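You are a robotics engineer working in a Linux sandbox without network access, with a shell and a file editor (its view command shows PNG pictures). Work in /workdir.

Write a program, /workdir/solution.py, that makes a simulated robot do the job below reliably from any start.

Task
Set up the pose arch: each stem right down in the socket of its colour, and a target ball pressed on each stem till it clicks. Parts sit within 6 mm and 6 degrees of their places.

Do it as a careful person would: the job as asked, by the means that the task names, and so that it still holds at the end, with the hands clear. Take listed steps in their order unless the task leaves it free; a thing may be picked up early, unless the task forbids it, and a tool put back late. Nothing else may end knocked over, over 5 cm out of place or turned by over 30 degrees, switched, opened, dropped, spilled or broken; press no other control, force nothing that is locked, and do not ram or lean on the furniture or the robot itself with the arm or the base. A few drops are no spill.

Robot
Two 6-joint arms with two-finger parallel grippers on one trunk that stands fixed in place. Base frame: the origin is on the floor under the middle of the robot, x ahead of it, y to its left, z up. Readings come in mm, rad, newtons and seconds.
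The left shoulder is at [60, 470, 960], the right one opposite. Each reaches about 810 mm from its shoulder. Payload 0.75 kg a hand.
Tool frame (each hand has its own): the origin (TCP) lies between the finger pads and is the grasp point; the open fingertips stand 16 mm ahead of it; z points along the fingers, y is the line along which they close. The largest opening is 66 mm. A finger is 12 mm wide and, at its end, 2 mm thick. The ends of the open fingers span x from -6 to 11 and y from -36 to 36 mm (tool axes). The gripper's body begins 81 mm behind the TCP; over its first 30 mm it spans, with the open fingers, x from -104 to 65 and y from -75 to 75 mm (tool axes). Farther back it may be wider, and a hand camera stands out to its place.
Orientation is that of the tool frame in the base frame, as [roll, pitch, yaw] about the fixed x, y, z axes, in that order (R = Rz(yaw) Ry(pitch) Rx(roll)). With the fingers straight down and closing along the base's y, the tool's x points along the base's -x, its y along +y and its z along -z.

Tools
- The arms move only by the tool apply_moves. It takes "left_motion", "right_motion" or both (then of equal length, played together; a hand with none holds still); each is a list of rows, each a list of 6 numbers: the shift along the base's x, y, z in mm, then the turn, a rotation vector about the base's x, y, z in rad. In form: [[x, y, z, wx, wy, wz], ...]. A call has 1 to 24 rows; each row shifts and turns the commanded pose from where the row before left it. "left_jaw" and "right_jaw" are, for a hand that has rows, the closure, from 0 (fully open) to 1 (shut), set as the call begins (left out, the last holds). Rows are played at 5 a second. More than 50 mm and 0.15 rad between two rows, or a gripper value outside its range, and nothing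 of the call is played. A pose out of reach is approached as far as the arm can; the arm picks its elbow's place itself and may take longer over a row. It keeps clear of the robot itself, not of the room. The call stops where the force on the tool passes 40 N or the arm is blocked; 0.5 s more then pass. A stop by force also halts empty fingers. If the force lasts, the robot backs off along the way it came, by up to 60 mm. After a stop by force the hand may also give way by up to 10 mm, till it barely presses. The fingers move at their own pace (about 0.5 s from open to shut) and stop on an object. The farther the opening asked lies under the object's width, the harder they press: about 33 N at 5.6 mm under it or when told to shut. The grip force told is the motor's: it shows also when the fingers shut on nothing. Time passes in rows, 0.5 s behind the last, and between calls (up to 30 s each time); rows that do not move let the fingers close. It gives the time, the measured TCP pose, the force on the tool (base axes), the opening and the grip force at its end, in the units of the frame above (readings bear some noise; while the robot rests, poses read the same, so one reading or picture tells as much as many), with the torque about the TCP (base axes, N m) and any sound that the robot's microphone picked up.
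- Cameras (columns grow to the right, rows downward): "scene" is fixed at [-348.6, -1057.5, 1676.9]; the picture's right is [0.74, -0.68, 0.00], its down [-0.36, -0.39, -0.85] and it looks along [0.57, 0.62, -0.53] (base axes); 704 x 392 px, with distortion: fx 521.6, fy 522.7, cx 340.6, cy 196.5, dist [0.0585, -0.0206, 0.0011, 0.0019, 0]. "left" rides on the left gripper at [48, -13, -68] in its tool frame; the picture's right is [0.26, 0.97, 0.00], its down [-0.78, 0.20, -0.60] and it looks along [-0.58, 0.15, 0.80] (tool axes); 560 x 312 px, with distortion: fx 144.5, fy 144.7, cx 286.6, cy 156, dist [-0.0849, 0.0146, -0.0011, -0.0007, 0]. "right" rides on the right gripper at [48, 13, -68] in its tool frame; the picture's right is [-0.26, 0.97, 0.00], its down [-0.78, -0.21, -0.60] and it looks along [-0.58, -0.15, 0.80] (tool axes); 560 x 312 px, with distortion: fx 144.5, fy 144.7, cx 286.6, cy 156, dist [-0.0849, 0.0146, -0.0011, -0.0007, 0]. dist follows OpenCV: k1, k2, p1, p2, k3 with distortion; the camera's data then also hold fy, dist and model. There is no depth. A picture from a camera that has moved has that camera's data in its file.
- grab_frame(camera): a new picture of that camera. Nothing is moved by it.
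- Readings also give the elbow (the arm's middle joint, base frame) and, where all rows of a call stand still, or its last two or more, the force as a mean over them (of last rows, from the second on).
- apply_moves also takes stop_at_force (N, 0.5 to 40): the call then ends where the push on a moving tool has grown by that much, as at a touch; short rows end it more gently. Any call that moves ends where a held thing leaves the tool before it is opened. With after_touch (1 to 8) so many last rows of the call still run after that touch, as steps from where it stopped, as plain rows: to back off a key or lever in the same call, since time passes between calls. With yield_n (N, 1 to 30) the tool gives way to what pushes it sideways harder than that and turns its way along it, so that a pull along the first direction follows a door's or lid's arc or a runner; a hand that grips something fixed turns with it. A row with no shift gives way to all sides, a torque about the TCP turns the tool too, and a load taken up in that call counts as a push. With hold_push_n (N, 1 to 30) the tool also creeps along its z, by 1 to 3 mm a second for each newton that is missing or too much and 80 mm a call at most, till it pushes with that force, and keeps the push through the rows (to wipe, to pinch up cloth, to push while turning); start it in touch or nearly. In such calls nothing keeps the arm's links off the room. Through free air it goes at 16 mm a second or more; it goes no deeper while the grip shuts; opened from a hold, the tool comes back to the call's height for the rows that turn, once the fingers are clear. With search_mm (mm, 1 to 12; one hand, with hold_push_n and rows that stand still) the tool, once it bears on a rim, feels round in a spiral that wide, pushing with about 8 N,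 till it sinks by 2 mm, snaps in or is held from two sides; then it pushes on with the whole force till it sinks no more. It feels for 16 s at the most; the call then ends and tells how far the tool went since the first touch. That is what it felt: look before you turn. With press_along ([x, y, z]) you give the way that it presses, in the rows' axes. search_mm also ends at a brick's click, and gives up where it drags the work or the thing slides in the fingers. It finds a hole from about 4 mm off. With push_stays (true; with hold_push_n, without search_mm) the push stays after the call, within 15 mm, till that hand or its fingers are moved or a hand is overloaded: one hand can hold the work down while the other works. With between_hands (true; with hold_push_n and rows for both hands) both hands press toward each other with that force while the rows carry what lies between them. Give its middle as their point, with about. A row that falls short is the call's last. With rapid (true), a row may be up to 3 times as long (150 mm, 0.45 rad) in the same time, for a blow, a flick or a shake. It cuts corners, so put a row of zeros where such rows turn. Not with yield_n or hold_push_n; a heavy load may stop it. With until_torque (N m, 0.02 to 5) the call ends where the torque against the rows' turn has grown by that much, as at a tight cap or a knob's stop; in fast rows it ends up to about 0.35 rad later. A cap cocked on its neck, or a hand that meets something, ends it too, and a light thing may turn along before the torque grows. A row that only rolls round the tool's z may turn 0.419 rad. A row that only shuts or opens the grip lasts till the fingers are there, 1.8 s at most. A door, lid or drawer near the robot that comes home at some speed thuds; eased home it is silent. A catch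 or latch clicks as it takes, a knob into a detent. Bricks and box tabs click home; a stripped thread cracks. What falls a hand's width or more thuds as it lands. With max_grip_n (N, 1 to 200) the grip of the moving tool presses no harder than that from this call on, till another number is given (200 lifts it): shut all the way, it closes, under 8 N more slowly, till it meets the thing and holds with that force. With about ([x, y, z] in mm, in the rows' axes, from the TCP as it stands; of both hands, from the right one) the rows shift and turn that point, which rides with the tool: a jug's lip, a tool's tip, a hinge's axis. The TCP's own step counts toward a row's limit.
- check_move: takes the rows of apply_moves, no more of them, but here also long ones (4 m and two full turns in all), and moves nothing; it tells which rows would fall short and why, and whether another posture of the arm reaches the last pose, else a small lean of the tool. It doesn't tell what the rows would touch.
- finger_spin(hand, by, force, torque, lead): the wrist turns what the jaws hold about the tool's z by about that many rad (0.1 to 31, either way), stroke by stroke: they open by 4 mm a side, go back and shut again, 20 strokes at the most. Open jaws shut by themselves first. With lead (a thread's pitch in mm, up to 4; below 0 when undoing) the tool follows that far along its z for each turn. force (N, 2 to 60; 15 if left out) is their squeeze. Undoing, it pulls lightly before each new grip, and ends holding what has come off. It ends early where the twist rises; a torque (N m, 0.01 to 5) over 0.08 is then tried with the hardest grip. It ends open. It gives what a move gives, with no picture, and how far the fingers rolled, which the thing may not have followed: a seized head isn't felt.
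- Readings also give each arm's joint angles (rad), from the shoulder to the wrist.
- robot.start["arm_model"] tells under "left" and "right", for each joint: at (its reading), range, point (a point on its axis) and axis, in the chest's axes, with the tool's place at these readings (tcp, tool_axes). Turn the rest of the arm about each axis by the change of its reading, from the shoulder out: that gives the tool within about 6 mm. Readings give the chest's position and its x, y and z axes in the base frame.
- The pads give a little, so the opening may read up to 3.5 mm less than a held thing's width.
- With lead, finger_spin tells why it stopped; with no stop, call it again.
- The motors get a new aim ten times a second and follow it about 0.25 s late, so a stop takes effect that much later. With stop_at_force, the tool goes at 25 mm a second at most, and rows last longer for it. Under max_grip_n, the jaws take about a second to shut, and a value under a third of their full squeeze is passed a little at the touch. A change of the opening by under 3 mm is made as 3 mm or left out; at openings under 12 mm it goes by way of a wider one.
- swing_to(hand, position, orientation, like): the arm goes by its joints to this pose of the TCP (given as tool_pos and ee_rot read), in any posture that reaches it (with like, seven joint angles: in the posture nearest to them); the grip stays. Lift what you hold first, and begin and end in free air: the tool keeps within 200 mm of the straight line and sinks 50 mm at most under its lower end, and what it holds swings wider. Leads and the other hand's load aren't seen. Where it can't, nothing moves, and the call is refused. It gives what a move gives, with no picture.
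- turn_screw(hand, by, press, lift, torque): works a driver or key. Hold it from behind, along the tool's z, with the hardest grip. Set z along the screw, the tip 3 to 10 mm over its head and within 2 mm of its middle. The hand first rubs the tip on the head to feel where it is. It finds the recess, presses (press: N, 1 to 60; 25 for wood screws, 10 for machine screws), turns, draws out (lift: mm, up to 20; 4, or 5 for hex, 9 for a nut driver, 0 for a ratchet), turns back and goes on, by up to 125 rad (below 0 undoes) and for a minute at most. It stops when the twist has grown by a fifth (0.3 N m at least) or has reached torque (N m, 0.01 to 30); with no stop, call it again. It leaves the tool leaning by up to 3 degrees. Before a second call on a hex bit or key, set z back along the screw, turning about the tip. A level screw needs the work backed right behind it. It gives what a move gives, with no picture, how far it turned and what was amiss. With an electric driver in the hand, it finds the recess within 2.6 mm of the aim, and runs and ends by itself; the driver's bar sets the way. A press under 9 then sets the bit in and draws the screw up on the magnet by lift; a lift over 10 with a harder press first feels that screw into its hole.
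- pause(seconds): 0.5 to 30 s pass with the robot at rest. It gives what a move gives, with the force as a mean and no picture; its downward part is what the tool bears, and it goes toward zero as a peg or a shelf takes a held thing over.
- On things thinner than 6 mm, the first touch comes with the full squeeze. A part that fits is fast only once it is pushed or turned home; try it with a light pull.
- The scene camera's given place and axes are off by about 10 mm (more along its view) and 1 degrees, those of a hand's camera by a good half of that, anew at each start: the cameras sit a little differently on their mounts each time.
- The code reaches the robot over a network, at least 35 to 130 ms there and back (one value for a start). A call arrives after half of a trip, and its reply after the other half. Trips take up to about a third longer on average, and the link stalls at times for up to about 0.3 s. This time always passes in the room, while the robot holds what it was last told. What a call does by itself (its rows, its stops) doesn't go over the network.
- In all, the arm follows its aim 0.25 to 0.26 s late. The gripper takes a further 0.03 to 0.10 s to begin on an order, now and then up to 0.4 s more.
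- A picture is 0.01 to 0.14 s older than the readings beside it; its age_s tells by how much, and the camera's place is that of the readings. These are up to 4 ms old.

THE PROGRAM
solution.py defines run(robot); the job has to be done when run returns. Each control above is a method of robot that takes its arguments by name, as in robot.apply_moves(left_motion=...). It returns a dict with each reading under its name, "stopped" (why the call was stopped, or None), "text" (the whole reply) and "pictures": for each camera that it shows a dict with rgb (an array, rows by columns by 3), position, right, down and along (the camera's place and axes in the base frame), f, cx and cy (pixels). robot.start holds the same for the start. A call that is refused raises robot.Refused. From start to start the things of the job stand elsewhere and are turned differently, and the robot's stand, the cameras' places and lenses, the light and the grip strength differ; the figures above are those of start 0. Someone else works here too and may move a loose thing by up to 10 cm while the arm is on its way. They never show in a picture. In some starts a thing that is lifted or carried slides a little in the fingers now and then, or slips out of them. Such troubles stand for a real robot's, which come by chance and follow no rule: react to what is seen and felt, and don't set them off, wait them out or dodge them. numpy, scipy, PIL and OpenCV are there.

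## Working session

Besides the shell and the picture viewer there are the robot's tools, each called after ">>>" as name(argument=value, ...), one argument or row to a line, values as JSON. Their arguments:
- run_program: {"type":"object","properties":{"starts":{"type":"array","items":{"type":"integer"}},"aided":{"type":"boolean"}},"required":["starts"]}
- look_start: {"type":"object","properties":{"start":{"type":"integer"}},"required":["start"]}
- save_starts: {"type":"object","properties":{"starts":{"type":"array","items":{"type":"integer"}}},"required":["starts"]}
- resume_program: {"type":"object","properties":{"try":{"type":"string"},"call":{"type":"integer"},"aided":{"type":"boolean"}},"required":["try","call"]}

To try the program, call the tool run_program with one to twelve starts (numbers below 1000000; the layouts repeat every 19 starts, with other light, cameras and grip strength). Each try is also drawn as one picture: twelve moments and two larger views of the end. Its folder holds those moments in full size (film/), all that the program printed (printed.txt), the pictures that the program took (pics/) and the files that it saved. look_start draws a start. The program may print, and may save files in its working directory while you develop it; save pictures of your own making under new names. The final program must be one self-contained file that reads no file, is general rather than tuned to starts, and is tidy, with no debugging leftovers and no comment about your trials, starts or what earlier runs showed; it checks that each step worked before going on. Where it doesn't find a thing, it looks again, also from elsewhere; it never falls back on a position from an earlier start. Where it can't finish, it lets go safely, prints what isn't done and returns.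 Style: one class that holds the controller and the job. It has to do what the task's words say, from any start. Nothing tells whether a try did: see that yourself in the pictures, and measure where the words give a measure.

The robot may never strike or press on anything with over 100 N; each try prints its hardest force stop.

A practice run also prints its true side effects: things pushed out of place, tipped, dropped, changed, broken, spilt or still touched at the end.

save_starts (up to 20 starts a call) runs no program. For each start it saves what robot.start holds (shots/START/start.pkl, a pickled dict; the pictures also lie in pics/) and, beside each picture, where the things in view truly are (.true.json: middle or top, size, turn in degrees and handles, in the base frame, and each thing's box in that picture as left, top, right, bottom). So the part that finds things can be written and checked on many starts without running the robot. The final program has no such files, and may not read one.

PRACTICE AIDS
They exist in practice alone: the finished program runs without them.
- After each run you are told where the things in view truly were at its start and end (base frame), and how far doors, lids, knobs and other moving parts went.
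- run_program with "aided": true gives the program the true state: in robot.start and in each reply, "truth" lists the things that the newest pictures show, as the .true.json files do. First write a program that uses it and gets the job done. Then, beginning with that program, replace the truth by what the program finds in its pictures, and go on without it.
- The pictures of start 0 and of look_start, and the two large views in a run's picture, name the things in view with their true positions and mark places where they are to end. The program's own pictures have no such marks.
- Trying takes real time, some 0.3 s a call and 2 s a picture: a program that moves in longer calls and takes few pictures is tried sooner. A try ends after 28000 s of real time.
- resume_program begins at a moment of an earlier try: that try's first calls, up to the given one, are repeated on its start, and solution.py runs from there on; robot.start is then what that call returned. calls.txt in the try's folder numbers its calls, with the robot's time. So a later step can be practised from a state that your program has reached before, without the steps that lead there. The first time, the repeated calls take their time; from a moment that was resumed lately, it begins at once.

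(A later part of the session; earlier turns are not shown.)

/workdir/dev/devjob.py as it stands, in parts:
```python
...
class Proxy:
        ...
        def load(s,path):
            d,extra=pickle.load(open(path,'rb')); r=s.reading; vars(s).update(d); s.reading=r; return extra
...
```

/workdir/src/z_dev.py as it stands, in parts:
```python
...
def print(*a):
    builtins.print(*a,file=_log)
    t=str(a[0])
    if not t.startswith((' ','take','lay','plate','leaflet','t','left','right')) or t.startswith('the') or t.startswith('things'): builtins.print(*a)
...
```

```bash
cd /workdir && python /tmp/q2.py 031_start203 031_start208 031_start198 031_start190 031_start197 | cut -c1-200
```

```text
031_start203
343 right green ball-stem err [ 1.93 -0.79  5.6 ] ball [3.38 7.4  3.7 ] stem [ 1.44  8.19 -1.9 ] tilt est 0.4 true 3 stem 0.2 0 grip [ 3.96 -0.15  9.6 ] slant 88
350 right green ball-stem err [ 1.21 -0.02  5.69] ball [4.58 7.85 4.17] stem [ 3.36  7.87 -1.51] tilt est 0.9 true 1 stem 0.2 0 grip [ 3.68 -0.21  9.61] slant 88
385 right blue ball-stem err [ 1.72 -1.07  6.41] ball [-6.13  2.76  1.68] stem [-7.85  3.83 -4.73] tilt est 26.3 true 23 stem 26.6 27 grip [ 1.94 -0.2   5.55] slant 62
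392 right blue ball-stem err [-2.37 -1.    4.44] ball [-6.43  3.05  2.9 ] stem [-4.06  4.05 -1.53] tilt est 26.3 true 23 stem 26.1 27 grip [ 1.96 -0.14  5.51] slant 62
423 right yellow ball-stem err [ 0.42 -2.11  7.26] ball [-2.71  7.28  9.96] stem [-3.12  9.39  2.7 ] tilt est 26.2 true 26 stem 26.3 27 grip [ 3.53 -0.53  6.11] slant 75
430 right yellow ball-stem err [-1.29 -0.69  5.81] ball [-1.92  8.91  9.59] stem [-0.63  9.59  3.78] tilt est 26.0 true 26 stem 27.2 27 grip [ 3.72 -0.54  5.86] slant 76
515 right purple ball-stem err [ 0.18 -0.12  7.48] ball [-2.34  5.78  0.87] stem [-2.52  5.9  -6.61] tilt est 37.0 true 37 stem 37.5 37 grip [ 2.49 -0.29  6.48] slant 76
522 right purple ball-stem err [-1.67  0.12  5.63] ball [-1.43  5.89  0.23] stem [ 0.24  5.77 -5.39] tilt est 37.1 true 38 stem 37.6 37 grip [ 2.65 -0.45  6.33] slant 75
600 right purple ball-stem err [-1.47 -1.05  6.47] ball [-2.99  4.61  0.28] stem [-1.52  5.66 -6.19] tilt est 37.3 true 38 stem 37.0 37 grip [ 2.65 -0.45  6.33] slant 75
607 right purple ball-stem err [-2.32  0.41  6.28] ball [-2.78  6.34  0.77] stem [-0.46  5.93 -5.51] tilt est 36.6 true 38 stem 37.6 37 grip [ 1.57 -0.57  5.39] slant 75
729 right purple ball-stem err [-0.41 -0.78  6.9 ] ball [-1.1   5.41  0.92] stem [-0.69  6.19 -5.98] tilt est 36.9 true 37 stem 37.2 37 grip [ 1.12 -0.36  9.35] slant 75
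736 right purple ball-stem err [ 0.52 -0.18  6.18] ball [0.23 5.99 0.67] stem [-0.29  6.17 -5.51] tilt est 36.7 true 37 stem 37.5 37 grip [ 0.92 -0.43  9.3 ] slant 75
778 left red ball-stem err [ 2.21 -1.27  3.76] ball [5.35 7.9  8.17] stem [3.14 9.17 4.41] tilt est 37.7 true 39 stem 37.9 37 grip [2.75 0.17 8.92] slant 88
785 left red ball-stem err [ 2.79 -0.3   4.52] ball [4.27 8.95 9.29] stem [1.48 9.25 4.78] tilt est 37.2 true 39 stem 37.1 37 grip [2.59 0.2  9.01] slant 88
031_start208
384 right green ball-stem err [ 4.17 -0.33  6.8 ] ball [4.29 0.49 5.86] stem [ 0.12  0.82 -0.93] tilt est 0.5 true 6 stem 0.2 0 grip [3.45 0.25 7.21] slant 75
391 right green ball-stem err [3.42 0.25 6.  ] ball [4.   1.05 5.28] stem [ 0.59  0.8  -0.72] tilt est 0.6 true 6 stem 0.5 0 grip [3.72 0.45 7.43] slant 74
498 right blue ball-stem err [ 2.97 -0.08  8.56] ball [ 2.35 -0.92  7.7 ] stem [-0.62 -0.84 -0.86] tilt est 26.9 true 23 stem 26.6 27 grip [ 2.04 -0.31  8.67] slant 62
505 right blue ball-stem err [3.5  0.12 6.01] ball [ 3.15 -0.49  6.28] stem [-0.36 -0.61  0.26] tilt est 27.1 true 24 stem 27.6 27 grip [ 3.3 -0.2  9.6] slant 62
576 right blue ball-stem err [3.41 0.14 7.18] ball [ 3.03 -0.46  5.86] stem [-0.38 -0.6  -1.32] tilt est 26.6 true 24 stem 27.0 27 grip [ 3.3 -0.2  9.6] slant 62
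583 right blue ball-stem err [3.68 0.11 5.28] ball [ 2.17 -0.19  5.21] stem [-1.51 -0.3  -0.07] tilt est 26.8 true 25 stem 27.4 27 grip [3.34 0.23 9.81] slant 62
666 right yellow ball-stem err [ 1.37 -0.85  7.41] ball [1.88 0.52 6.69] stem [ 0.5   1.37 -0.71] tilt est 26.7 true 28 stem 26.0 27 grip [ 2.02 -0.06  6.5 ] slant 75
673 right yellow ball-stem err [ 0.17 -1.33  5.57] ball [ 0.9  -0.05  6.74] stem [0.73 1.28 1.17] tilt est 26.9 true 28 stem 27.0 27 grip [ 2.03 -0.11  6.43] slant 76
711 right purple ball-stem err [3.49 0.63 7.75] ball [ 2.89 -0.29  6.87] stem [-0.6  -0.91 -0.87] tilt est 37.4 true 35 stem 37.4 37 grip [2.36 0.06 7.38] slant 62
718 right purple ball-stem err [2.83 0.33 6.04] ball [ 2.75 -0.41  5.81] stem [-0.08 -0.74 -0.23] tilt est 36.1 true 34 stem 37.7 37 grip [3.66 0.44 8.48] slant 62
797 left red ball-stem err [ 0.55 -0.13  4.86] ball [-0.5  -3.58  5.17] stem [-1.05 -3.46  0.31] tilt est 37.1 true 36 stem 37.7 37 grip [2.62 0.09 8.01] slant 75
804 left red ball-stem err [ 0.74 -0.01  5.59] ball [ 0.25 -3.28  6.05] stem [-0.49 -3.27  0.46] tilt est 36.7 true 37 stem 37.5 37 grip [2.33 0.22 8.13] slant 76
031_start198
360 right green ball-stem err [ 2.01 -0.72  6.38] ball [1.54 1.94 3.49] stem [-0.47  2.66 -2.88] tilt est 0.4 true 1 stem 0.5 0 grip [3.33 0.   5.6 ] slant 75
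367 right green ball-stem err [0.   0.32 4.62] ball [2.31 2.57 3.29] stem [ 2.31  2.26 -1.32] tilt est 0.9 true 1 stem 0.8 0 grip [3.57 0.01 5.65] slant 74
402 right blue ball-stem err [ 2.25 -0.37  5.9 ] ball [ 1.61 -1.42  3.17] stem [-0.64 -1.05 -2.74] tilt est 26.3 true 24 stem 26.3 27 grip [2.66 0.12 6.7 ] slant 62
409 right blue ball-stem err [ 3.39 -0.1   5.78] ball [ 0.98 -0.86  3.51] stem [-2.41 -0.76 -2.27] tilt est 26.5 true 24 stem 26.9 27 grip [2.29 0.19 6.75] slant 62
449 right yellow ball-stem err [2.34 2.36 4.07] ball [2.14 2.95 3.75] stem [-0.2   0.59 -0.31] tilt est 25.8 true 22 stem 26.6 27 grip [2.89 0.31 9.46] slant 76
456 right yellow ball-stem err [ 1.82 -1.01  5.09] ball [1.76 2.76 4.18] stem [-0.06  3.77 -0.91] tilt est 27.0 true 26 stem 26.4 27 grip [2.79 0.25 9.64] slant 77
497 right purple ball-stem err [-0.03 -0.09  7.07] ball [-2.52  0.22  6.28] stem [-2.49  0.31 -0.79] tilt est 37.2 true 37 stem 37.1 37 grip [ 2.91 -0.18  6.05] slant 75
504 right purple ball-stem err [ 0.83 -0.31  6.07] ball [-1.43 -0.09  5.4 ] stem [-2.26  0.22 -0.67] tilt est 37.9 true 38 stem 37.3 37 grip [ 3.39 -0.1   5.63] slant 75
673 left red ball-stem err [ 3.95 -0.85  7.6 ] ball [ 1.88 -0.31  7.55] stem [-2.07  0.55 -0.06] tilt est 37.1 true 34 stem 37.4 37 grip [ 2.63 -0.01  6.1 ] slant 62
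680 left red ball-stem err [ 1.7  -0.44  5.7 ] ball [1.31 0.44 6.94] stem [-0.39  0.89  1.23] tilt est 37.7 true 36 stem 37.4 37 grip [3.45 0.02 6.99] slant 62
031_start190
340 right green ball-stem err [2.71 1.47 5.38] ball [ 5.12 -3.97  3.34] stem [ 2.41 -5.44 -2.03] tilt est 0.7 true 2 stem 0.6 0 grip [3.98 0.04 6.79] slant 88
347 right green ball-stem err [ 1.05 -0.26  5.18] ball [ 4.16 -5.9   3.42] stem [ 3.11 -5.65 -1.76] tilt est 1.0 true 1 stem 0.5 0 grip [ 4.1  -0.16  6.98] slant 87
404 right blue ball-stem err [4.29 1.76 5.28] ball [ 4.99 -6.84  6.64] stem [ 0.71 -8.6   1.36] tilt est 26.4 true 29 stem 27.0 27 grip [ 3.46  0.14 11.47] slant 75
411 right blue ball-stem err [3.49 0.49 5.35] ball [ 4.06 -7.85  7.66] stem [ 0.57 -8.34  2.31] tilt est 26.6 true 28 stem 27.5 27 grip [ 3.39 -0.11 11.56] slant 75
498 right yellow ball-stem err [2.   0.55 6.08] ball [ 5.38 -1.02  3.18] stem [ 3.37 -1.57 -2.91] tilt est 26.3 true 24 stem 26.5 27 grip [ 4.2  -0.01  6.85] slant 75
505 right yellow ball-stem err [-0.21 -0.29  4.35] ball [ 5.27 -2.33  2.79] stem [ 5.49 -2.04 -1.56] tilt est 26.6 true 26 stem 27.1 27 grip [ 4.2  -0.08  6.92] slant 75
541 right purple ball-stem err [4.37 1.48 5.08] ball [ 9.97 -2.99  8.27] stem [ 5.59 -4.47  3.19] tilt est 37.1 true 37 stem 37.4 37 grip [ 3.78 -0.06  7.18] slant 75
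548 right purple ball-stem err [3.57 0.89 5.56] ball [ 9.04 -3.55  8.71] stem [ 5.47 -4.43  3.15] tilt est 37.6 true 39 stem 37.4 37 grip [ 3.73 -0.13  7.67] slant 76
633 left red ball-stem err [-0.24  0.    6.04] ball [ 1.74 -4.38  2.04] stem [ 1.98 -4.38 -4.  ] tilt est 37.2 true 37 stem 37.1 37 grip [ 1.98 -0.    9.48] slant 62
640 left red ball-stem err [-0.38 -0.42  5.14] ball [ 2.29 -4.35  1.43] stem [ 2.67 -3.93 -3.71] tilt est 37.4 true 38 stem 37.6 37 grip [ 1.95 -0.01  9.57] slant 63
031_start197
351 right green ball-stem err [ 0.79 -0.34  6.12] ball [-5.11 -3.96  7.84] stem [-5.9  -3.62  1.72] tilt est 0.7 true 3 stem 0.6 0 grip [ 3.83 -0.1   5.18] slant 76
358 right green ball-stem err [0.39 0.37 5.44] ball [-4.65 -2.58  7.79] stem [-5.03 -2.95  2.35] tilt est 0.8 true 1 stem 0.5 0 grip [ 4.11 -0.04  5.02] slant 76
399 right blue ball-stem err [2.65 0.7  6.07] ball [3.11 4.4  2.79] stem [ 0.46  3.7  -3.28] tilt est 26.7 true 27 stem 26.6 27 grip [4.11 0.07 6.29] slant 76
406 right blue ball-stem err [2.52 0.52 4.66] ball [4.23 4.05 3.  ] stem [ 1.71  3.53 -1.66] tilt est 25.8 true 26 stem 26.6 27 grip [4.05 0.19 6.69] slant 78
443 right yellow ball-stem err [ 1.88 -1.34  5.94] ball [-0.93  2.21  6.7 ] stem [-2.81  3.54  0.76] tilt est 26.4 true 26 stem 26.3 27 grip [3.04 0.13 7.53] slant 75
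450 right yellow ball-stem err [ 1.04 -1.08  5.11] ball [-0.65  2.91  7.07] stem [-1.69  4.    1.96] tilt est 26.5 true 26 stem 27.1 27 grip [3.03 0.02 7.65] slant 75
500 right purple ball-stem err [2.98 0.13 7.52] ball [-1.67  3.12  2.85] stem [-4.64  2.99 -4.67] tilt est 37.5 true 37 stem 37.2 37 grip [2.83 0.08 7.36] slant 75
507 right purple ball-stem err [3.73 0.53 7.52] ball [-2.1   3.98  2.4 ] stem [-5.83  3.46 -5.12] tilt est 37.1 true 37 stem 37.4 37 grip [ 2.68 -0.03  7.49] slant 74
582 left red ball-stem err [ 1.76 -0.57  5.41] ball [1.04 1.68 8.77] stem [-0.72  2.24  3.36] tilt est 37.0 true 38 stem 37.4 37 grip [ 3.94 -0.15 10.54] slant 75
589 left red ball-stem err [-0.07 -0.11  4.52] ball [-0.2   2.33  8.65] stem [-0.13  2.45  4.13] tilt est 36.1 true 38 stem 37.3 37 grip [ 3.63  0.09 10.88] slant 75
```

```bash
cd /workdir && cat > /tmp/q4.py <<'EOF'
import sys,glob,pickle,numpy as np,re
np.set_printoptions(precision=1,suppress=True,linewidth=200)
runs=sorted(sum([glob.glob(f'/workdir/runs/{p}*') for p in sys.argv[1:]],[]))
ins={'ball':[],'stem':[]}
for r in runs:
    V,M=pickle.load(open(r+'/log.pkl','rb'))
    f=r+'/log.txt' if glob.glob(r+'/log.txt') else r+'/printed.txt'
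    L=open(f).read().split('\n')
    ev=[(int(l.split()[-1]),l.split()[0]+' '+l.split()[1]) for l in L if l.startswith(('take','lay'))]+[(int(l.split()[-1])+1,'after '+l.split()[3]+' '+l.split()[5]) for l in L if 'PECK' in l]
    ev.sort()
    for l in L:
        if 'PECK' in l and ' in ' in l: w=l.split(); ins[w[3]].append([float(w[k]) for k in (7,8,10,11,13)]+[int(w[4])])
    for i,m in enumerate(M):
        if m[7]!='push' and np.linalg.norm(m[5][:3])>13:
            e=[x for x in ev if x[0]<=m[0]]
            print(r[-12:],m[0],m[1],m[7],m[5][:3],m[6],e[-1] if e else '')
for k,v in ins.items():
    v=np.array(v); print(k,len(v),'mean',v.mean(0).round(2),'sd',v.std(0).round(2)); print(np.sort(v[:,2])); print(np.sort(v[:,3])); print(np.bincount(v[:,5].astype(int)))
EOF
python /tmp/q4.py 028 029 031 | cut -c1-220; grep -B12 "PECK purple right ball [378] miss" runs/031_start198/log.txt | grep -A12 "PECK.*ball [267] miss" | cut -c1-100
```

```text
s/028_start1 9 left go [-7.7 11.4 -4.2] 65.9 
s/028_start1 13 left go [-3.6 13.   1.8] 65.9 
s/028_start1 133 left look_from_sides [-11.3   6.1   3.4] 10.7 (121, 'take red')
s/028_start1 141 left move [10.8 -4.8 -6.7] 10.7 (121, 'take red')
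s/028_start1 154 left move [10.4 -4.7 -6.6] 31.7 (152, 'after stem in')
s/028_start1 179 right look_from_sides [ 5.3 11.2 -4.2] 31.7 (172, 'take purple')
s/028_start1 181 right look_from_sides [ -7.  -11.3   1.1] 31.7 (172, 'take purple')
s/028_start1 183 right move [ 5.6 10.9 -4.4] 31.7 (172, 'take purple')
s/028_start1 223 right move [-10.8  -8.3   0.6] 31.7 (221, 'after stem in')
s/028_start1 231 right move [ -6.5 -11.2   3.5] 31.7 (224, 'take blue')
s/028_start1 232 right move [ -6.9 -10.8   4.6] 31.7 (224, 'take blue')
s/028_start1 235 right move [ 8.  12.1 -6.3] 31.7 (224, 'take blue')
s/028_start1 370 right move [-14.   -7.2  19.8] 42.6 (359, 'take ball')
s/028_start1 371 right move [-15.   -6.   23.7] 42.8 (359, 'take ball')
s/028_start1 372 right move [-15.1  -6.5  24. ] 42.8 (359, 'take ball')
s/028_start1 373 right move [-15.   -6.4  23.5] 43.0 (359, 'take ball')
s/028_start1 374 right move [-13.3  -5.8  23.4] 42.4 (359, 'take ball')
s/028_start1 375 right move [-13.   -5.   23.4] 42.6 (359, 'take ball')
s/028_start1 376 right move [-12.8  -5.7  22.7] 42.8 (359, 'take ball')
s/028_start1 377 right move [-13.6  -5.9  24.5] 43.0 (359, 'take ball')
s/028_start1 378 right move [-13.6  -6.   24. ] 43.0 (359, 'take ball')
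s/028_start1 643 right move [ -7.1 -14.9   4. ] 25.8 (622, 'take ball')
s/028_start1 644 right move [ 8.1 15.3 -7.2] 25.8 (622, 'take ball')
s/028_start1 646 right move [ 7.  15.5 -6.5] 25.8 (622, 'take ball')
s/028_start1 665 right move [ 4.9 12.  -6.1] 41.8 (663, 'after ball in')
s/028_start1 672 left go [-6.  15.2 -1.4] 31.7 (663, 'after ball in')
s/028_start4 32 right go [-12.8  -2.4  -1.1] 66.0 
s/028_start4 52 right move [ -8.2 -10.    4.3] 32.0 (45, 'take green')
s/028_start4 59 right look_from_sides [13.4  6.2 -2.3] 10.8 (45, 'take green')
s/028_start4 61 right look_from_sides [-17.6  -6.2  -1.4] 10.8 (45, 'take green')
s/028_start4 63 right move [16.4  5.1 -2.1] 10.8 (45, 'take green')
s/028_start4 64 right move [-13.7  -5.7  -0.1] 10.8 (45, 'take green')
s/028_start4 66 right move [15.6  7.4 -3.8] 10.8 (45, 'take green')
s/028_start4 68 right move [-12.2  -4.9   0.8] 10.8 (45, 'take green')
s/028_start4 84 right move [13.5  6.  -3.2] 31.8 (82, 'after stem in')
s/028_start4 116 left move [11.1 -7.6 -5.6] 10.8 (115, 'after stem miss')
s/028_start4 140 left go [-8.3 10.   1.5] 31.8 (136, 'take red')
s/028_start4 142 left move [ 10.6 -12.4  -2.9] 31.8 (136, 'take red')
s/028_start4 144 left move [  8.7 -11.6  -3.9] 31.8 (136, 'take red')
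s/028_start4 152 left look_from_sides [-13.1   3.6   1.7] 10.8 (136, 'take red')
s/028_start4 176 left move [11.4 -3.3 -5.6] 31.8 (174, 'after stem in')
s/028_start4 212 right move [ -6.9 -10.1   6.6] 31.4 (197, 'take purple')
s/028_start4 277 right move [ -8.5 -10.2  10.4] 32.7 (266, 'take blue')
s/028_start4 279 right move [-3.2 -0.3 13.2] 32.6 (266, 'take blue')
s/028_start4 280 right move [-6.  -4.9 10.8] 32.7 (266, 'take blue')
s/028_start4 281 right move [-5.9 -2.2 12.4] 32.5 (266, 'take blue')
s/028_start4 282 right move [-7.4 -5.5 11.8] 32.6 (266, 'take blue')
s/028_start4 284 right move [-8.1 -6.4 12. ] 32.5 (266, 'take blue')
s/028_start4 285 right move [-7.4 -5.  12.3] 32.7 (266, 'take blue')
s/028_start4 555 left go [-4.3 14.4  0. ] 31.8 (541, 'lay ball')
s/028_start4 559 left go [-9.6 12.3  1.1] 31.8 (541, 'lay ball')
s/028_start4 562 left go [  7.9 -10.7  -5.2] 41.8 (560, 'take ball')
s/028_start4 564 left look_from_sides [-7.1 12.1  1.3] 41.8 (560, 'take ball')
/029_start12 9 left go [-6.4 10.5 -4.4] 66.0 
/029_start12 22 right go [-7.9 -9.8 -4.2] 66.0 
/029_start12 53 right move [ 7.4 11.2 -6. ] 32.0 (45, 'take green')
/029_start12 63 right move [11.3  6.5 -2.3] 11.1 (45, 'take green')
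/029_start12 187 right look_from_sides [ -7.8 -10.9   0.9] 32.0 (178, 'take purple')
/029_start12 189 right move [ 7.  11.2 -3.3] 32.0 (178, 'take purple')
/029_start12 270 right look_from_sides [ -7.  -12.5   2.2] 32.0 (264, 'take blue')
/029_start12 272 right move [ 6.3 11.4 -4.7] 32.0 (264, 'take blue')
/029_start12 273 right move [ 5.2 11.  -4.6] 32.0 (264, 'take blue')
/029_start12 281 right move [ 4.2 11.5 -5.1] 11.1 (264, 'take blue')
/029_start12 576 left go [-6.  14.6  1.1] 42.0 (572, 'take ball')
/029_start12 578 left look_from_sides [  7.5 -15.3  -2.6] 42.0 (572, 'take ball')
/029_start12 580 left move [-8.5 17.4  0.6] 42.0 (572, 'take ball')
/029_start12 583 left move [-7.6 17.1  2.5] 42.0 (572, 'take ball')
/029_start12 584 left move [  7.5 -14.6  -4.5] 42.0 (572, 'take ball')
/029_start12 585 left move [  6.2 -12.   -4.6] 42.0 (572, 'take ball')
/029_start12 586 left move [  6.3 -12.6  -3.9] 42.0 (572, 'take ball')
/029_start12 587 left move [  6.3 -13.4  -5. ] 42.0 (572, 'take ball')
/029_start15 9 left go [-6.6 10.7 -4.5] 65.9 
/029_start15 15 left go [-15.4   9.5  -3.2] 65.9 
/029_start15 22 right go [ -7.2 -11.3  -4.6] 65.9 
/029_start15 32 right go [-13.8  -4.5  -1.1] 65.9 
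/029_start15 50 right move [-8.7 -9.9  3.4] 31.8 (45, 'take green')
/029_start15 51 right move [ -8.3 -10.3   4.2] 31.8 (45, 'take green')
/029_start15 52 right move [ -8.9 -11.6   4.8] 31.8 (45, 'take green')
/029_start15 53 right move [ -9.3 -11.7   4.7] 31.8 (45, 'take green')
/029_start15 55 right move [ 9.6 11.  -5.5] 10.7 (45, 'take green')
/029_start15 59 right look_from_sides [12.   5.  -2.7] 10.7 (45, 'take green')
/029_start15 63 right move [13.5  5.9 -3.2] 10.7 (45, 'take green')
/029_start15 66 right move [-13.9  -7.    1. ] 10.7 (45, 'take green')
/029_start15 81 right move [13.1  5.9 -3.7] 31.8 (79, 'after stem in')
/029_start15 125 left move [  9.7 -10.7  -3.3] 31.8 (117, 'take red')
/029_start15 126 left move [  9.8 -10.   -3.9] 31.8 (117, 'take red')
/029_start15 134 left look_from_sides [-13.4   3.8   2.8] 10.7 (117, 'take red')
/029_start15 141 left move [-11.9   4.5   4.4] 10.7 (117, 'take red')
/029_start15 143 left move [12.6 -3.4 -5.3] 10.7 (117, 'take red')
/029_start15 156 left move [12.3 -3.6 -6.5] 31.8 (154, 'after stem in')
/029_start15 181 right go [ -8.  -13.6   0.7] 31.8 (177, 'take purple')
/029_start15 183 right look_from_sides [ 7.8 14.5 -3.3] 31.8 (177, 'take purple')
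/029_start15 185 right look_from_sides [ -7.6 -12.9   1.7] 31.8 (177, 'take purple')
/029_start15 187 right move [ 8.3 14.4 -3.4] 31.8 (177, 'take purple')
/029_start15 190 right move [ 6.6 12.2 -4.9] 31.8 (177, 'take purple')
/029_start15 261 right go [ -7.5 -13.4   0.1] 31.8 (258, 'take blue')
/029_start15 263 right look_from_sides [ 7.4 13.2 -4.1] 31.8 (258, 'take blue')
/029_start15 265 right look_from_sides [ -9.9 -15.5   1.1] 31.8 (258, 'take blue')
/029_start15 267 right move [ 8.2 13.6 -2.9] 31.8 (258, 'take blue')
/029_start15 270 right move [ 7.8 12.1 -4.4] 31.8 (258, 'take blue')
/029_start15 274 right go [ 6.8 10.7 -4.9] 10.7 (258, 'take blue')
/029_start15 385 right move [ 7.3 10.2 -4.8] 25.9 (356, 'take ball')
/029_start15 402 right look_from_sides [12.7  3.  -3.1] 41.8 (397, 'take ball')
/029_start15 404 right look_from_sides [-15.7  -4.5   0.7] 41.8 (397, 'take ball')
/029_start15 406 right move [14.4  4.6 -3.2] 41.8 (397, 'take ball')
/029_start15 408 right move [-12.6  -4.3   2.6] 41.8 (397, 'take ball')
/029_start15 419 right look_from_sides [ -9.6 -11.4   0.8] 25.9 (397, 'take ball')
/029_start15 424 right move [ -7.  -11.    1.5] 25.9 (397, 'take ball')
/029_start15 427 right move [ 7.3 10.4 -3.6] 25.9 (397, 'take ball')
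/029_start15 440 right move [ -5.8 -11.3   3. ] 41.8 (438, 'after ball in')
/029_start15 447 right look_from_sides [12.9  3.  -4.3] 41.8 (441, 'take ball')
/029_start15 449 right look_from_sides [-17.3  -5.7   1. ] 41.8 (441, 'take ball')
/029_start15 451 right move [15.1  4.6 -3.5] 41.8 (441, 'take ball')
/029_start15 452 right move [-12.1  -5.    2.9] 41.8 (441, 'take ball')
/029_start15 453 right move [-13.4  -4.3   2. ] 41.8 (441, 'take ball')
/029_start15 469 right move [ 6.5 10.7 -6. ] 25.9 (441, 'take ball')
/029_start15 481 right move [ 7.4  9.7 -5.8] 25.9 (480, 'after ball miss')
/029_start15 582 left go [-10.2  11.    1.3] 31.8 (567, 'lay ball')
/029_start15 585 left go [  8.2 -10.5  -2.9] 41.8 (583, 'take ball')
/029_start15 587 left look_from_sides [-6.7 11.3  1.3] 41.8 (583, 'take ball')
/029_start15 633 right go [ -6.9 -11.6  -1.4] 41.8 (621, 'after ball in')
/029_start16 62 left look_from_sides [-13.6   7.   -0.4] 10.7 (45, 'take green')
/029_start16 186 right move [ 5.3 10.7 -5.2] 31.8 (178, 'take purple')
/029_start16 187 right move [ -5.2 -11.7   3. ] 31.8 (178, 'take purple')
/029_start16 247 right look_from_sides [ 6.1 11.2 -5.1] 31.8 (239, 'take blue')
/029_start16 250 right move [ -5.5 -11.4   3.2] 31.8 (239, 'take blue')
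/029_start16 251 right move [ -5.  -13.    4.8] 31.8 (239, 'take blue')
/029_start16 331 right look_from_sides [ 6.  11.4 -3.1] 25.9 (313, 'take ball')
/029_start16 424 right look_from_sides [ 5.2 11.8 -4.1] 25.9 (398, 'take ball')
/029_start16 426 right move [ -5.6 -12.    2.8] 25.9 (398, 'take ball')
/029_start16 446 right move [ 5.7 11.4 -4.8] 41.8 (444, 'after ball in')
/029_start16 521 right go [ -3.9 -13.7   0.9] 41.8 (511, 'lay ball')
/029_start16 523 right go [ -7.4 -12.4   0.9] 41.8 (511, 'lay ball')
/029_start16 531 left look_from_sides [-6.4 13.7  0.8] 41.8 (524, 'take ball')
/029_start16 533 left look_from_sides [  6.2 -12.3  -2.3] 41.8 (524, 'take ball')
/029_start16 535 left move [-6.  12.3  1.6] 41.8 (524, 'take ball')
/029_start16 577 right go [ -7.3 -16.   -2.6] 41.8 (566, 'after ball in')
/029_start17 20 left go [-14.2   3.4  -0.7] 66.0 
/029_start17 37 right go [-14.7  -4.8  -1.3] 66.0 
/029_start17 43 right go [-11.6  -5.9  -1.7] 66.0 
/029_start17 47 right go [-12.9  -0.1  -1.9] 66.0 
/029_start17 70 left move [  5.8 -11.8  -3.5] 31.9 (70, 'take green')
/029_start17 88 right go [ -9.  -10.7  -0.1] 10.9 (70, 'take green')
/029_start17 92 right move [-11.2 -13.    0.4] 10.9 (70, 'take green')
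/029_start17 95 right move [12.  16.  -2.6] 10.9 (70, 'take green')
/029_start17 98 right move [-11.3 -13.5   0. ] 10.9 (70, 'take green')
/029_start17 113 right move [10.9 13.4 -2.5] 31.9 (111, 'after stem in')
/029_start17 159 left move [ 11.2 -11.   -2.8] 31.9 (155, 'take red')
/029_start17 160 left move [10.6 -9.9 -3.1] 31.9 (155, 'take red')
/029_start17 161 left move [10.  -9.3 -3. ] 31.9 (155, 'take red')
/029_start17 169 left look_from_sides [-15.7   2.9   3.8] 10.9 (155, 'take red')
/029_start17 171 left look_from_sides [12.  -1.2 -5.3] 10.9 (155, 'take red')
/029_start17 173 left move [-13.8   1.3   2.9] 10.9 (155, 'take red')
/029_start17 178 left move [14.4 -2.  -6. ] 10.9 (155, 'take red')
/029_start17 192 left move [14.2 -2.8 -6.4] 31.9 (190, 'after stem in')
/029_start17 227 right move [-7.3 -6.8  9.8] 32.8 (213, 'take purple')
/029_start17 228 right move [-8.1 -9.1 10.8] 32.8 (213, 'take purple')
/029_start17 231 right move [-5.8 -5.5 12.8] 32.5 (213, 'take purple')
/029_start17 232 right move [-6.1 -7.6 11.2] 32.5 (213, 'take purple')
/029_start17 348 right go [-13.8  -2.6   1.1] 31.9 (338, 'after stem in')
/029_start17 392 right look_from_sides [ 8.9  8.7 -5. ] 25.9 (373, 'take ball')
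/029_start17 407 right move [ 7.6  9.5 -4.8] 25.9 (406, 'after ball miss')
/029_start17 408 right move [ 7.6  9.5 -5.6] 25.9 (406, 'after ball miss')
/029_start17 482 right look_from_sides [ -8.2 -11.9   4.4] 25.9 (463, 'take ball')
/029_start17 484 right look_from_sides [ 9.9 12.5 -4.8] 25.9 (463, 'take ball')
/029_start17 486 right move [ -7.4 -10.7   2.9] 25.9 (463, 'take ball')
/029_start17 497 right move [ 8.2 11.2 -8. ] 25.9 (496, 'after ball miss')
/029_start17 505 right move [ 8.1 12.3 -6.8] 25.9 (504, 'after ball miss')
/029_start17 506 right move [ 8.2 10.9 -6.7] 25.9 (504, 'after ball miss')
/029_start17 507 right move [ 8.3 11.8 -7.2] 25.9 (504, 'after ball miss')
/029_start17 508 right move [ 7.9 11.4 -6.4] 25.9 (504, 'after ball miss')
/029_start17 518 right move [ 8.5 10.1 -5.9] 25.9 (517, 'after ball miss')
/029_start17 520 right move [ 8.7 13.2 -5.9] 25.9 (517, 'after ball miss')
/029_start17 521 right move [ 8.5 11.4 -6.7] 25.9 (517, 'after ball miss')
/029_start17 534 right move [ 7.6 10.9 -5.3] 41.9 (532, 'after ball in')
/029_start17 621 left look_from_sides [-7.9 12.1  1.5] 41.9 (615, 'take ball')
/029_start17 668 right go [10.8 13.4  0.3] 41.9 (654, 'after ball in')
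s/029_start5 38 right go [-13.5 -10.8  -2.3] 65.9 
s/029_start5 63 left look_from_sides [-6.3 11.4  0.7] 11.0 (45, 'take green')
s/029_start5 65 left move [  7.  -11.3  -2.8] 11.0 (45, 'take green')
s/029_start5 265 right move [ 6.2 10.9 -5.4] 11.0 (248, 'take blue')
s/029_start5 391 right move [ 8.3 11.  -3. ] 25.8 (390, 'after ball miss')
s/029_start5 472 right look_from_sides [ -7.  -14.2   1.7] 25.8 (452, 'take ball')
s/029_start5 474 right look_from_sides [ 6.6 13.3 -5.5] 25.8 (452, 'take ball')
s/029_start5 476 right move [ -5.9 -14.1   1.1] 25.8 (452, 'take ball')
s/029_start5 479 right move [ 7.6 15.2 -3.8] 25.8 (452, 'take ball')
s/029_start5 480 right move [ 6.6 15.3 -4.1] 25.8 (452, 'take ball')
s/029_start5 492 right move [ 6.3 11.5 -3.2] 42.0 (490, 'after ball in')
s/029_start5 618 left look_from_sides [-5.4 13.5  0.9] 42.0 (611, 'take ball')
s/029_start5 620 left look_from_sides [  5.2 -12.1  -2.6] 42.0 (611, 'take ball')
s/029_start5 625 left move [-5.  12.5  3.2] 42.0 (611, 'take ball')
s/029_start5 670 right go [ -7.3 -15.4  -3.4] 42.0 (659, 'after ball in')
s/029_start5 672 right go [ 6.8 15.  -2. ] 42.0 (659, 'after ball in')
031_start190 15 left go [-13.8   6.3  -1.5] 65.9 
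031_start190 32 right go [-12.1  -5.1  -1.4] 65.9 
031_start190 59 left look_from_sides [ 10.2 -14.6  -2.7] 10.9 (45, 'take green')
031_start190 61 left move [-9.3 15.3  0.1] 10.9 (45, 'take green')
031_start190 76 left release [  9.5 -13.4  -1.9] 31.8 (75, 'after stem in')
031_start190 77 left move [  8.7 -15.4  -3.7] 31.8 (75, 'after stem in')
031_start190 179 right look_from_sides [ 6.8 11.5 -3.6] 32.0 (174, 'take purple')
031_start190 181 right look_from_sides [ -7.4 -12.    2.3] 32.0 (174, 'take purple')
031_start190 183 right move [ 7.8 12.6 -3. ] 32.0 (174, 'take purple')
031_start190 240 left move [  6.4 -11.   -5.8] 31.8 (240, 'take blue')
031_start190 248 right look_from_sides [ -7.  -13.4   1.6] 31.8 (240, 'take blue')
031_start190 250 right move [ 6.8 11.7 -4. ] 31.8 (240, 'take blue')
031_start190 317 right go [-15.8   0.1   1.5] 31.8 (283, 'after stem in')
031_start190 323 right go [-8.7 -9.7  0.8] 31.8 (283, 'after stem in')
031_start190 328 right look_from_sides [ -7.9 -11.7   1.5] 41.9 (324, 'take ball')
031_start190 341 right look_from_sides [ -7.6 -11.8   1.8] 25.9 (324, 'take ball')
031_start190 343 right look_from_sides [ 7.  10.8 -3.7] 25.9 (324, 'take ball')
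< truncated lines 211-335 >
...4, 'take ball')
031_start199 611 left look_from_sides [  7.6 -11.7  -3.4] 41.8 (604, 'take ball')
031_start199 613 left move [-8.6 11.2  0.8] 41.8 (604, 'take ball')
031_start199 618 left move [  8.3 -11.8  -3.7] 41.8 (604, 'take ball')
031_start199 669 right go [ 8.5 13.5 -1.5] 41.8 (655, 'after ball in')
031_start200 9 left go [-7.2 11.3 -4.5] 66.0 
031_start200 26 right go [ -7.1 -10.3  -5.5] 66.0 
031_start200 36 right go [-13.   -5.1  -1.5] 66.0 
031_start200 65 left go [-8.  11.6  0.3] 10.9 (49, 'take green')
031_start200 69 left look_from_sides [-9.4 16.2  0.6] 10.9 (49, 'take green')
031_start200 71 left move [  9.7 -15.6  -2.7] 10.9 (49, 'take green')
031_start200 74 left move [  7.1 -11.3  -4.4] 10.9 (49, 'take green')
031_start200 75 left move [  8.7 -13.7  -2.7] 10.9 (49, 'take green')
031_start200 76 left move [  9.  -13.1  -2.1] 10.9 (49, 'take green')
031_start200 77 left move [  8.2 -13.4  -3.5] 10.9 (49, 'take green')
031_start200 79 left move [-9.1 12.7  1.2] 10.9 (49, 'take green')
031_start200 94 left move [  6.9 -11.5  -3.3] 31.9 (92, 'after stem in')
031_start200 146 left look_from_sides [-12.5   2.6   3.3] 10.8 (130, 'take red')
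031_start200 167 left move [11.4 -2.7 -6.9] 31.8 (165, 'after stem in')
031_start200 189 left move [ 5.9 -9.9 -6.1] 31.8 (189, 'take purple')
031_start200 194 right look_from_sides [ 7.2 12.5 -3.7] 31.9 (189, 'take purple')
031_start200 196 right look_from_sides [ -8.9 -11.3   1.2] 31.9 (189, 'take purple')
031_start200 198 right move [ 8.9 14.7 -3.1] 31.9 (189, 'take purple')
031_start200 258 left move [-3.8 11.6  6.3] 10.8 (253, 'lay blue')
031_start200 358 right look_from_sides [ -8.2 -12.2   0.8] 25.8 (340, 'take ball')
031_start200 360 right look_from_sides [ 7.9 10.3 -3.9] 25.8 (340, 'take ball')
031_start200 366 right move [ 7.4 11.2 -5.6] 25.8 (340, 'take ball')
031_start200 374 right move [ 8.7 12.3 -3.6] 25.8 (373, 'after ball miss')
031_start200 375 right move [ 8.1 11.8 -4.3] 25.8 (373, 'after ball miss')
031_start200 376 right move [ 7.8 11.  -4.3] 25.8 (373, 'after ball miss')
031_start200 378 right move [ 8.  11.3 -3.7] 25.8 (373, 'after ball miss')
031_start200 390 right move [ 8.3  9.6 -3.1] 41.9 (388, 'after ball in')
031_start200 396 right look_from_sides [-12.4  -5.    0.8] 41.9 (391, 'take ball')
031_start200 442 right move [12.6  6.  -2.8] 41.9 (433, 'take ball')
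031_start200 454 right look_from_sides [ 8.   9.5 -7.1] 25.8 (433, 'take ball')
031_start200 456 right move [ -5.9 -10.7   4.7] 25.8 (433, 'take ball')
031_start200 575 left look_from_sides [-6.5 12.5  1.9] 41.9 (568, 'take ball')
031_start200 577 left look_from_sides [  5.4 -11.   -4.5] 41.9 (568, 'take ball')
031_start200 581 left move [-5.5 12.1  4.2] 41.9 (568, 'take ball')
031_start200 582 left move [-5.7 13.9  5.1] 42.0 (568, 'take ball')
031_start200 628 right go [ -4.8 -13.6  -1.2] 41.9 (617, 'after ball in')
031_start201 26 right go [ -7.7 -11.6  -4.6] 65.9 
031_start201 34 right go [-16.2  -8.7  -3. ] 65.9 
031_start201 38 right go [-12.3  -9.4  -2.3] 65.9 
031_start201 40 right go [ 9.3 11.6  0.4] 65.9 
031_start201 42 right go [12.8  3.8  0.7] 65.9 
031_start201 60 left look_from_sides [-7.7 11.5 -0.1] 10.7 (45, 'take green')
031_start201 62 left move [  7.7 -11.4  -3.9] 10.7 (45, 'take green')
031_start201 183 right move [ 5.1 12.4 -4.4] 31.8 (172, 'take purple')
031_start201 185 right move [ -7.5 -12.1   5.6] 32.2 (172, 'take purple')
031_start201 186 right move [ -6.1 -11.5   7. ] 31.8 (172, 'take purple')
031_start201 187 right move [ -5.9 -11.5   4.1] 31.8 (172, 'take purple')
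031_start201 189 right move [ -5.7 -11.3   3.7] 31.8 (172, 'take purple')
031_start201 193 right go [ 7.7  9.8 -4.5] 10.7 (172, 'take purple')
031_start201 239 left look_from_sides [  6.4 -12.3  -4.7] 10.7 (221, 'take blue')
031_start201 241 left look_from_sides [-8.  14.4  2.6] 10.7 (221, 'take blue')
031_start201 243 left move [  8.1 -16.1  -6.1] 10.7 (221, 'take blue')
031_start201 247 left move [  7.7 -15.4  -6.4] 10.7 (221, 'take blue')
031_start201 274 right go [-13.2  -5.8   1.3] 31.8 (264, 'after stem in')
031_start201 278 right go [-12.4  -9.6   1.4] 31.8 (264, 'after stem in')
031_start201 280 right go [-15.6  -4.7   0.6] 31.8 (264, 'after stem in')
031_start201 296 right go [ -6.5 -12.4   1.9] 31.8 (264, 'after stem in')
031_start201 305 left look_from_sides [  7.4 -11.   -3.8] 41.8 (299, 'take ball')
031_start201 307 left look_from_sides [-7.9 13.7  1.9] 41.8 (299, 'take ball')
031_start201 309 left move [  7.3 -12.8  -5.1] 41.8 (299, 'take ball')
031_start201 344 right look_from_sides [ 4.6 12.1 -3.9] 41.8 (338, 'take ball')
031_start201 346 right look_from_sides [ -6.7 -12.1   1.2] 41.8 (338, 'take ball')
031_start201 348 right move [ 5.8 13.1 -3.7] 41.8 (338, 'take ball')
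031_start201 358 right look_from_sides [ -6.7 -10.9   2.5] 25.9 (338, 'take ball')
031_start201 366 right move [ 5.6 10.5 -6.4] 25.9 (338, 'take ball')
031_start201 415 right go [ -8.2 -12.6   0. ] 41.8 (398, 'lay ball')
031_start201 423 left look_from_sides [-8.1 13.8  0.6] 41.8 (416, 'take ball')
031_start201 430 left move [  7.4 -11.3  -4.6] 41.8 (416, 'take ball')
031_start201 466 right go [-13.6  -5.2   0.6] 41.8 (462, 'take ball')
031_start201 468 right look_from_sides [-17.1  -8.4   0.5] 41.8 (462, 'take ball')
031_start201 470 right look_from_sides [13.4  6.5 -3.6] 41.8 (462, 'take ball')
031_start201 472 right move [-14.3  -5.6  -0.2] 41.8 (462, 'take ball')
031_start201 474 right move [-11.9  -5.4   2.3] 41.8 (462, 'take ball')
031_start201 475 right move [-15.4  -6.9   2.9] 41.8 (462, 'take ball')
031_start201 516 right look_from_sides [-12.   -6.4   1.3] 41.8 (509, 'take ball')
031_start201 518 right move [12.4  6.3 -3. ] 41.8 (509, 'take ball')
031_start201 521 right move [ 9.9  7.3 -4.9] 41.8 (509, 'take ball')
031_start201 533 right move [ 5.7 11.1 -4.5] 41.8 (524, 'lay ball')
031_start201 536 right go [ -3.9 -13.2   1.3] 41.8 (524, 'lay ball')
031_start201 538 right go [ -9.  -12.8   1.4] 41.8 (524, 'lay ball')
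031_start203 22 right go [ -6.8 -10.6  -4.6] 66.0 
031_start203 32 right go [-14.4  -6.6  -1.1] 66.0 
031_start203 63 left move [  9.1 -12.7  -2.9] 10.9 (45, 'take green')
031_start203 84 left move [  8.2 -11.   -2.6] 31.9 (82, 'after stem in')
031_start203 197 right move [ 4.7 11.8 -4.6] 32.0 (186, 'take purple')
031_start203 201 right move [ 5.9 12.1 -5. ] 10.9 (186, 'take purple')
031_start203 301 right go [-12.5  -4.3  -0.2] 31.9 (288, 'after stem in')
031_start203 319 right go [ 7.9 11.6 -1.9] 31.9 (288, 'after stem in')
031_start203 344 right look_from_sides [ -9.2 -12.    1.3] 25.8 (326, 'take ball')
031_start203 346 right look_from_sides [ 7.9 11.4 -3.9] 25.8 (326, 'take ball')
031_start203 366 right move [ 7.2  9.8 -4.9] 41.8 (364, 'after ball in')
031_start203 424 right look_from_sides [ -6.  -11.1   4.6] 25.7 (406, 'take ball')
031_start203 426 right look_from_sides [ 8.3 10.7 -5.7] 25.7 (406, 'take ball')
031_start203 440 right move [ 7.4 10.4 -7.2] 25.7 (439, 'after ball miss')
031_start203 454 right move [ 8.7  9.5 -8.5] 25.7 (453, 'after ball miss')
031_start203 473 right move [ 8.4  9.7 -7. ] 25.7 (472, 'after ball miss')
031_start203 474 right move [ 7.8 10.5 -7.1] 25.7 (472, 'after ball miss')
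031_start203 479 right move [ 8.4 10.8 -6.9] 25.7 (478, 'after ball miss')
031_start203 480 right move [-9.4 -9.   4.3] 25.7 (478, 'after ball miss')
031_start203 496 right move [ 8.5 11.4 -4.8] 41.8 (494, 'after ball in')
031_start203 504 right look_from_sides [-16.1  -4.8  -0.5] 41.8 (497, 'take ball')
031_start203 506 right move [14.   4.5 -3. ] 41.8 (497, 'take ball')
031_start203 508 right move [-12.   -4.5   2.6] 41.8 (497, 'take ball')
031_start203 701 right move [ 6.8 10.5 -4.4] 24.7 (693, 'lay ball')
031_start203 813 right go [ -5.4 -13.7   0.9] 41.8 (800, 'after ball in')
031_start204 9 left go [-8.2 11.1 -4.2] 66.1 
031_start204 36 right go [-13.2  -6.8  -1.5] 66.1 
031_start204 38 right go [15.6  7.   1.7] 66.1 
031_start204 61 left go [-6.6 11.4  0.5] 10.8 (49, 'take green')
031_start204 65 left look_from_sides [-9.3 15.5  0.6] 10.8 (49, 'take green')
031_start204 67 left move [  9.5 -13.   -3.1] 10.8 (49, 'take green')
031_start204 70 left move [-8.6 10.   0.2] 10.8 (49, 'take green')
031_start204 71 left move [  8.5 -12.   -3.8] 10.8 (49, 'take green')
031_start204 86 left move [  7.2 -10.9  -3.2] 31.8 (84, 'after stem in')
031_start204 202 right move [ 6.1 10.9 -4.4] 31.8 (191, 'take purple')
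031_start204 206 right move [ 5.5 11.8 -5.6] 10.8 (191, 'take purple')
031_start204 344 right look_from_sides [ 7.9 10.2 -4. ] 41.6 (340, 'take ball')
031_start204 346 right look_from_sides [ -9.3 -12.1   1.2] 41.6 (340, 'take ball')
031_start204 348 right move [ 8.8 10.1 -3.9] 41.6 (340, 'take ball')
031_start204 351 right move [ 8.8 10.  -5.9] 41.6 (340, 'take ball')
031_start204 359 right look_from_sides [ -8.  -12.4   0.8] 25.9 (340, 'take ball')
031_start204 361 right look_from_sides [ 8.5 11.7 -2.8] 25.9 (340, 'take ball')
031_start204 372 right move [ 8.3 12.6 -4.3] 25.9 (372, 'after ball miss')
031_start204 379 right move [ 9.7 11.5 -4.1] 25.9 (378, 'after ball miss')
031_start204 380 right move [ 8.6 11.4 -4.1] 25.9 (378, 'after ball miss')
031_start204 485 right move [ 7.3 10.4 -6.5] 25.9 (484, 'after ball miss')
031_start204 492 right move [ 8.1 11.4 -6.4] 25.9 (491, 'after ball miss')
031_start204 500 right move [ 7.7 10.6 -6.9] 25.9 (499, 'after ball miss')
031_start204 508 right move [ 8.7 11.6 -7.2] 25.9 (507, 'after ball miss')
031_start204 509 right move [ 8.2 11.3 -7. ] 25.9 (507, 'after ball miss')
031_start204 520 right move [ 7.7  9.9 -4.6] 41.6 (518, 'after ball in')
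031_start204 602 right go [ -4.  -12.5   0.5] 41.6 (592, 'lay ball')
031_start204 604 right go [ -8.8 -12.4   0.8] 41.6 (592, 'lay ball')
031_start204 667 right go [ -5.5 -13.6   0.3] 41.6 (652, 'after ball in')
031_start204 669 right go [ 6.  11.4 -2.4] 41.6 (652, 'after ball in')
031_start208 22 right go [ -7.8 -10.5  -5. ] 66.0 
031_start208 34 right go [12.1  5.5  0. ] 66.0 
031_start208 62 left look_from_sides [-12.1   6.6  -0.6] 10.9 (45, 'take green')
031_start208 64 left look_from_sides [10.7 -7.2 -2.4] 10.9 (45, 'take green')
031_start208 175 left go [-3.9 12.7  0.5] 10.9 (173, 'lay purple')
031_start208 180 left move [  4.4 -11.5  -4.3] 10.9 (173, 'lay purple')
031_start208 196 right look_from_sides [ 5.3 11.2 -4.1] 31.9 (188, 'take purple')
031_start208 266 right move [ -6.4 -11.8   4.2] 31.9 (253, 'take blue')
031_start208 341 right go [-14.2  -4.5   1.6] 31.9 (330, 'after stem in')
031_start208 387 right look_from_sides [ 6.1 11.2 -3.2] 25.9 (366, 'take ball')
031_start208 394 right move [ 6.1 12.9 -3.1] 25.9 (366, 'take ball')
031_start208 401 right move [ 8.5 12.5 -3.5] 25.9 (400, 'after ball miss')
031_start208 449 right move [ 7.1 12.7 -4.4] 25.9 (448, 'after ball miss')
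031_start208 450 right move [ 6.4 11.5 -4.2] 25.9 (448, 'after ball miss')
031_start208 461 right move [ 7.7 11.2 -4. ] 25.9 (460, 'after ball miss')
031_start208 652 right look_from_sides [12.8  6.4 -4.2] 41.9 (647, 'take ball')
031_start208 654 right look_from_sides [-17.4  -8.    0.8] 41.9 (647, 'take ball')
031_start208 656 right move [15.7  6.7 -3.2] 41.9 (647, 'take ball')
031_start208 658 right move [-12.4  -5.1   2.6] 41.9 (647, 'take ball')
031_start208 669 right look_from_sides [ 8.2 11.8 -5.7] 25.9 (647, 'take ball')
031_start208 671 right move [ -6. -12.   2.] 25.9 (647, 'take ball')
031_start208 675 right move [ 6.8 12.  -6.1] 25.9 (647, 'take ball')
031_start208 678 right move [ 5.9 11.9 -5.2] 25.9 (647, 'take ball')
031_start208 691 right move [ 7.3 11.7 -4.4] 41.9 (689, 'after ball in')
031_start208 770 right go [ -5.5 -15.3   0.8] 41.9 (759, 'lay ball')
031_start208 839 right go [ -6.7 -16.5  -2.3] 41.9 (828, 'after ball in')
031_start208 841 right go [ 7.5 13.9 -0.4] 41.9 (828, 'after ball in')
ball 90 mean [-0.5  0.  -0.4 -0.1 -0.4  1.4] sd [0.8 0.1 1.  0.7 0.6 2.2]
[-2.8 -2.5 -2.2 -2.  -2.  -1.9 -1.7 -1.7 -1.6 -1.6 -1.5 -1.4 -1.4 -1.3 -1.3 -1.2 -1.2 -1.1 -1.1 -1.1 -1.1 -1.1 -1.  -1.  -1.  -0.9 -0.9 -0.8 -0.8 -0.8 -0.8 -0.7 -0.6 -0.6 -0.6 -0.5 -0.5 -0.5 -0.5
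 -0.5 -0.5 -0.4 -0.4 -0.4 -0.4 -0.3 -0.3 -0.3 -0.3 -0.2 -0.2 -0.2 -0.2 -0.2 -0.2 -0.1 -0.1 -0.1 -0.1 -0.1 -0.  -0.   0.   0.1  0.1  0.2  0.2  0.2  0.2  0.3  0.3  0.3  0.3  0.3  0.4  0.4  0.5  0.6
  0.6  0.7  0.8  0.8  0.9  1.   1.   1.4  1.4  1.6  2.2  2.7]
[-2.8 -1.6 -1.5 -1.2 -1.2 -1.  -1.  -1.  -0.9 -0.9 -0.8 -0.8 -0.8 -0.8 -0.8 -0.7 -0.7 -0.7 -0.6 -0.6 -0.6 -0.6 -0.5 -0.5 -0.5 -0.4 -0.4 -0.3 -0.3 -0.3 -0.3 -0.3 -0.3 -0.3 -0.2 -0.2 -0.2 -0.2 -0.2
 -0.2 -0.2 -0.2 -0.2 -0.2 -0.2 -0.2 -0.1 -0.1 -0.1 -0.1 -0.1 -0.1 -0.1 -0.1 -0.   0.   0.   0.1  0.1  0.1  0.1  0.1  0.1  0.1  0.2  0.2  0.2  0.2  0.3  0.3  0.3  0.4  0.4  0.5  0.5  0.5  0.6  0.6
  0.6  0.7  0.7  0.8  0.8  0.8  0.8  0.8  1.   1.1  1.5  1.9]
[42 23  9  2  5  4  0  2  1  0  1  1]
stem 90 mean [-0.5 -0.  -0.4  0.1 -0.   0.1] sd [0.2 0.1 0.6 0.8 0.9 0.6]
[-2.1 -1.6 -1.6 -1.6 -1.4 -1.4 -1.3 -1.3 -1.2 -1.2 -1.2 -1.1 -1.1 -1.  -1.  -0.9 -0.8 -0.8 -0.8 -0.8 -0.8 -0.8 -0.7 -0.7 -0.7 -0.7 -0.7 -0.7 -0.6 -0.6 -0.6 -0.6 -0.6 -0.6 -0.6 -0.6 -0.5 -0.5 -0.5
 -0.5 -0.5 -0.5 -0.4 -0.4 -0.4 -0.4 -0.3 -0.3 -0.3 -0.3 -0.3 -0.3 -0.2 -0.2 -0.2 -0.2 -0.2 -0.1 -0.1 -0.1 -0.1 -0.1 -0.1 -0.1  0.1  0.1  0.1  0.1  0.1  0.1  0.2  0.2  0.2  0.2  0.2  0.3  0.3  0.3
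  0.4  0.4  0.5  0.5  0.6  0.6  0.7  0.7  0.8  0.9  1.1  1.3]
[-1.8 -1.5 -1.3 -1.2 -1.  -0.9 -0.9 -0.8 -0.8 -0.8 -0.8 -0.8 -0.7 -0.7 -0.7 -0.6 -0.6 -0.6 -0.6 -0.6 -0.5 -0.5 -0.5 -0.5 -0.4 -0.4 -0.4 -0.4 -0.4 -0.3 -0.2 -0.2 -0.2 -0.1 -0.1 -0.1 -0.1 -0.  -0.
 -0.   0.   0.   0.   0.   0.   0.1  0.1  0.1  0.1  0.2  0.2  0.2  0.2  0.2  0.2  0.2  0.3  0.3  0.3  0.3  0.4  0.5  0.5  0.5  0.5  0.6  0.6  0.6  0.6  0.7  0.7  0.7  0.7  0.7  0.8  0.8  0.9  0.9
  0.9  0.9  0.9  1.1  1.1  1.2  1.2  1.4  1.4  1.6  1.7  2.1]
[83  6  0  0  0  1]
  PECK purple right ball 2 miss spot 0.53 0.17 at 0.18 0.61 z 9.09 slope 0.20 527
   push 2.5 0 [ 0.84  0.79 13.59] 6.6
   push 4.5 0 [ 0.51  1.25 12.95] 7.2
  PECK purple right ball 3 miss spot -2.01 0.06 at -1.40 -1.55 z 12.95 slope 0.20 533
--
   push 2.5 0 [ 1.08  0.66 13.02] 4.9
   push 4.5 0 [0.71 0.84 9.92] 5.8
   push 2.5 0 [1.   0.98 9.29] 6.1
   push 4.5 0 [2.1  0.92 9.  ] 7.9
  PECK purple right ball 5 miss spot 0.99 -0.15 at 0.57 0.58 z 9.00 slope 0.20 555
   push 2.5 0 [ 1.98  1.47 12.08] 6.0
   push 4.5 0 [0.93 0.87 9.85] 5.7
   push 2.5 0 [1.14 0.97 9.23] 5.8
--
  PECK purple right ball 6 miss spot -1.52 -0.02 at -2.01 0.62 z 9.06 slope 0.20 567
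   push 2.5 0 [ 0.37 -0.56 13.25] 3.6
   push 4.5 0 [ 2.16  0.67 12.51] 6.0
  PECK purple right ball 7 miss spot 1.20 -0.44 at -0.29 -0.03 z 12.51 slope 0.20 577
   push 2.5 0 [ 1.25  0.02 15.35] 6.3
   push 2.5 0 [ 1.08 -0.48 15.16] 5.1
   push 4.5 0 [ 0.57  0.57 14.39] 5.8
  PECK purple right ball 8 miss spot 1.48 -0.23 at 1.73 -0.21 z 14.39 slope 0.20 586
```

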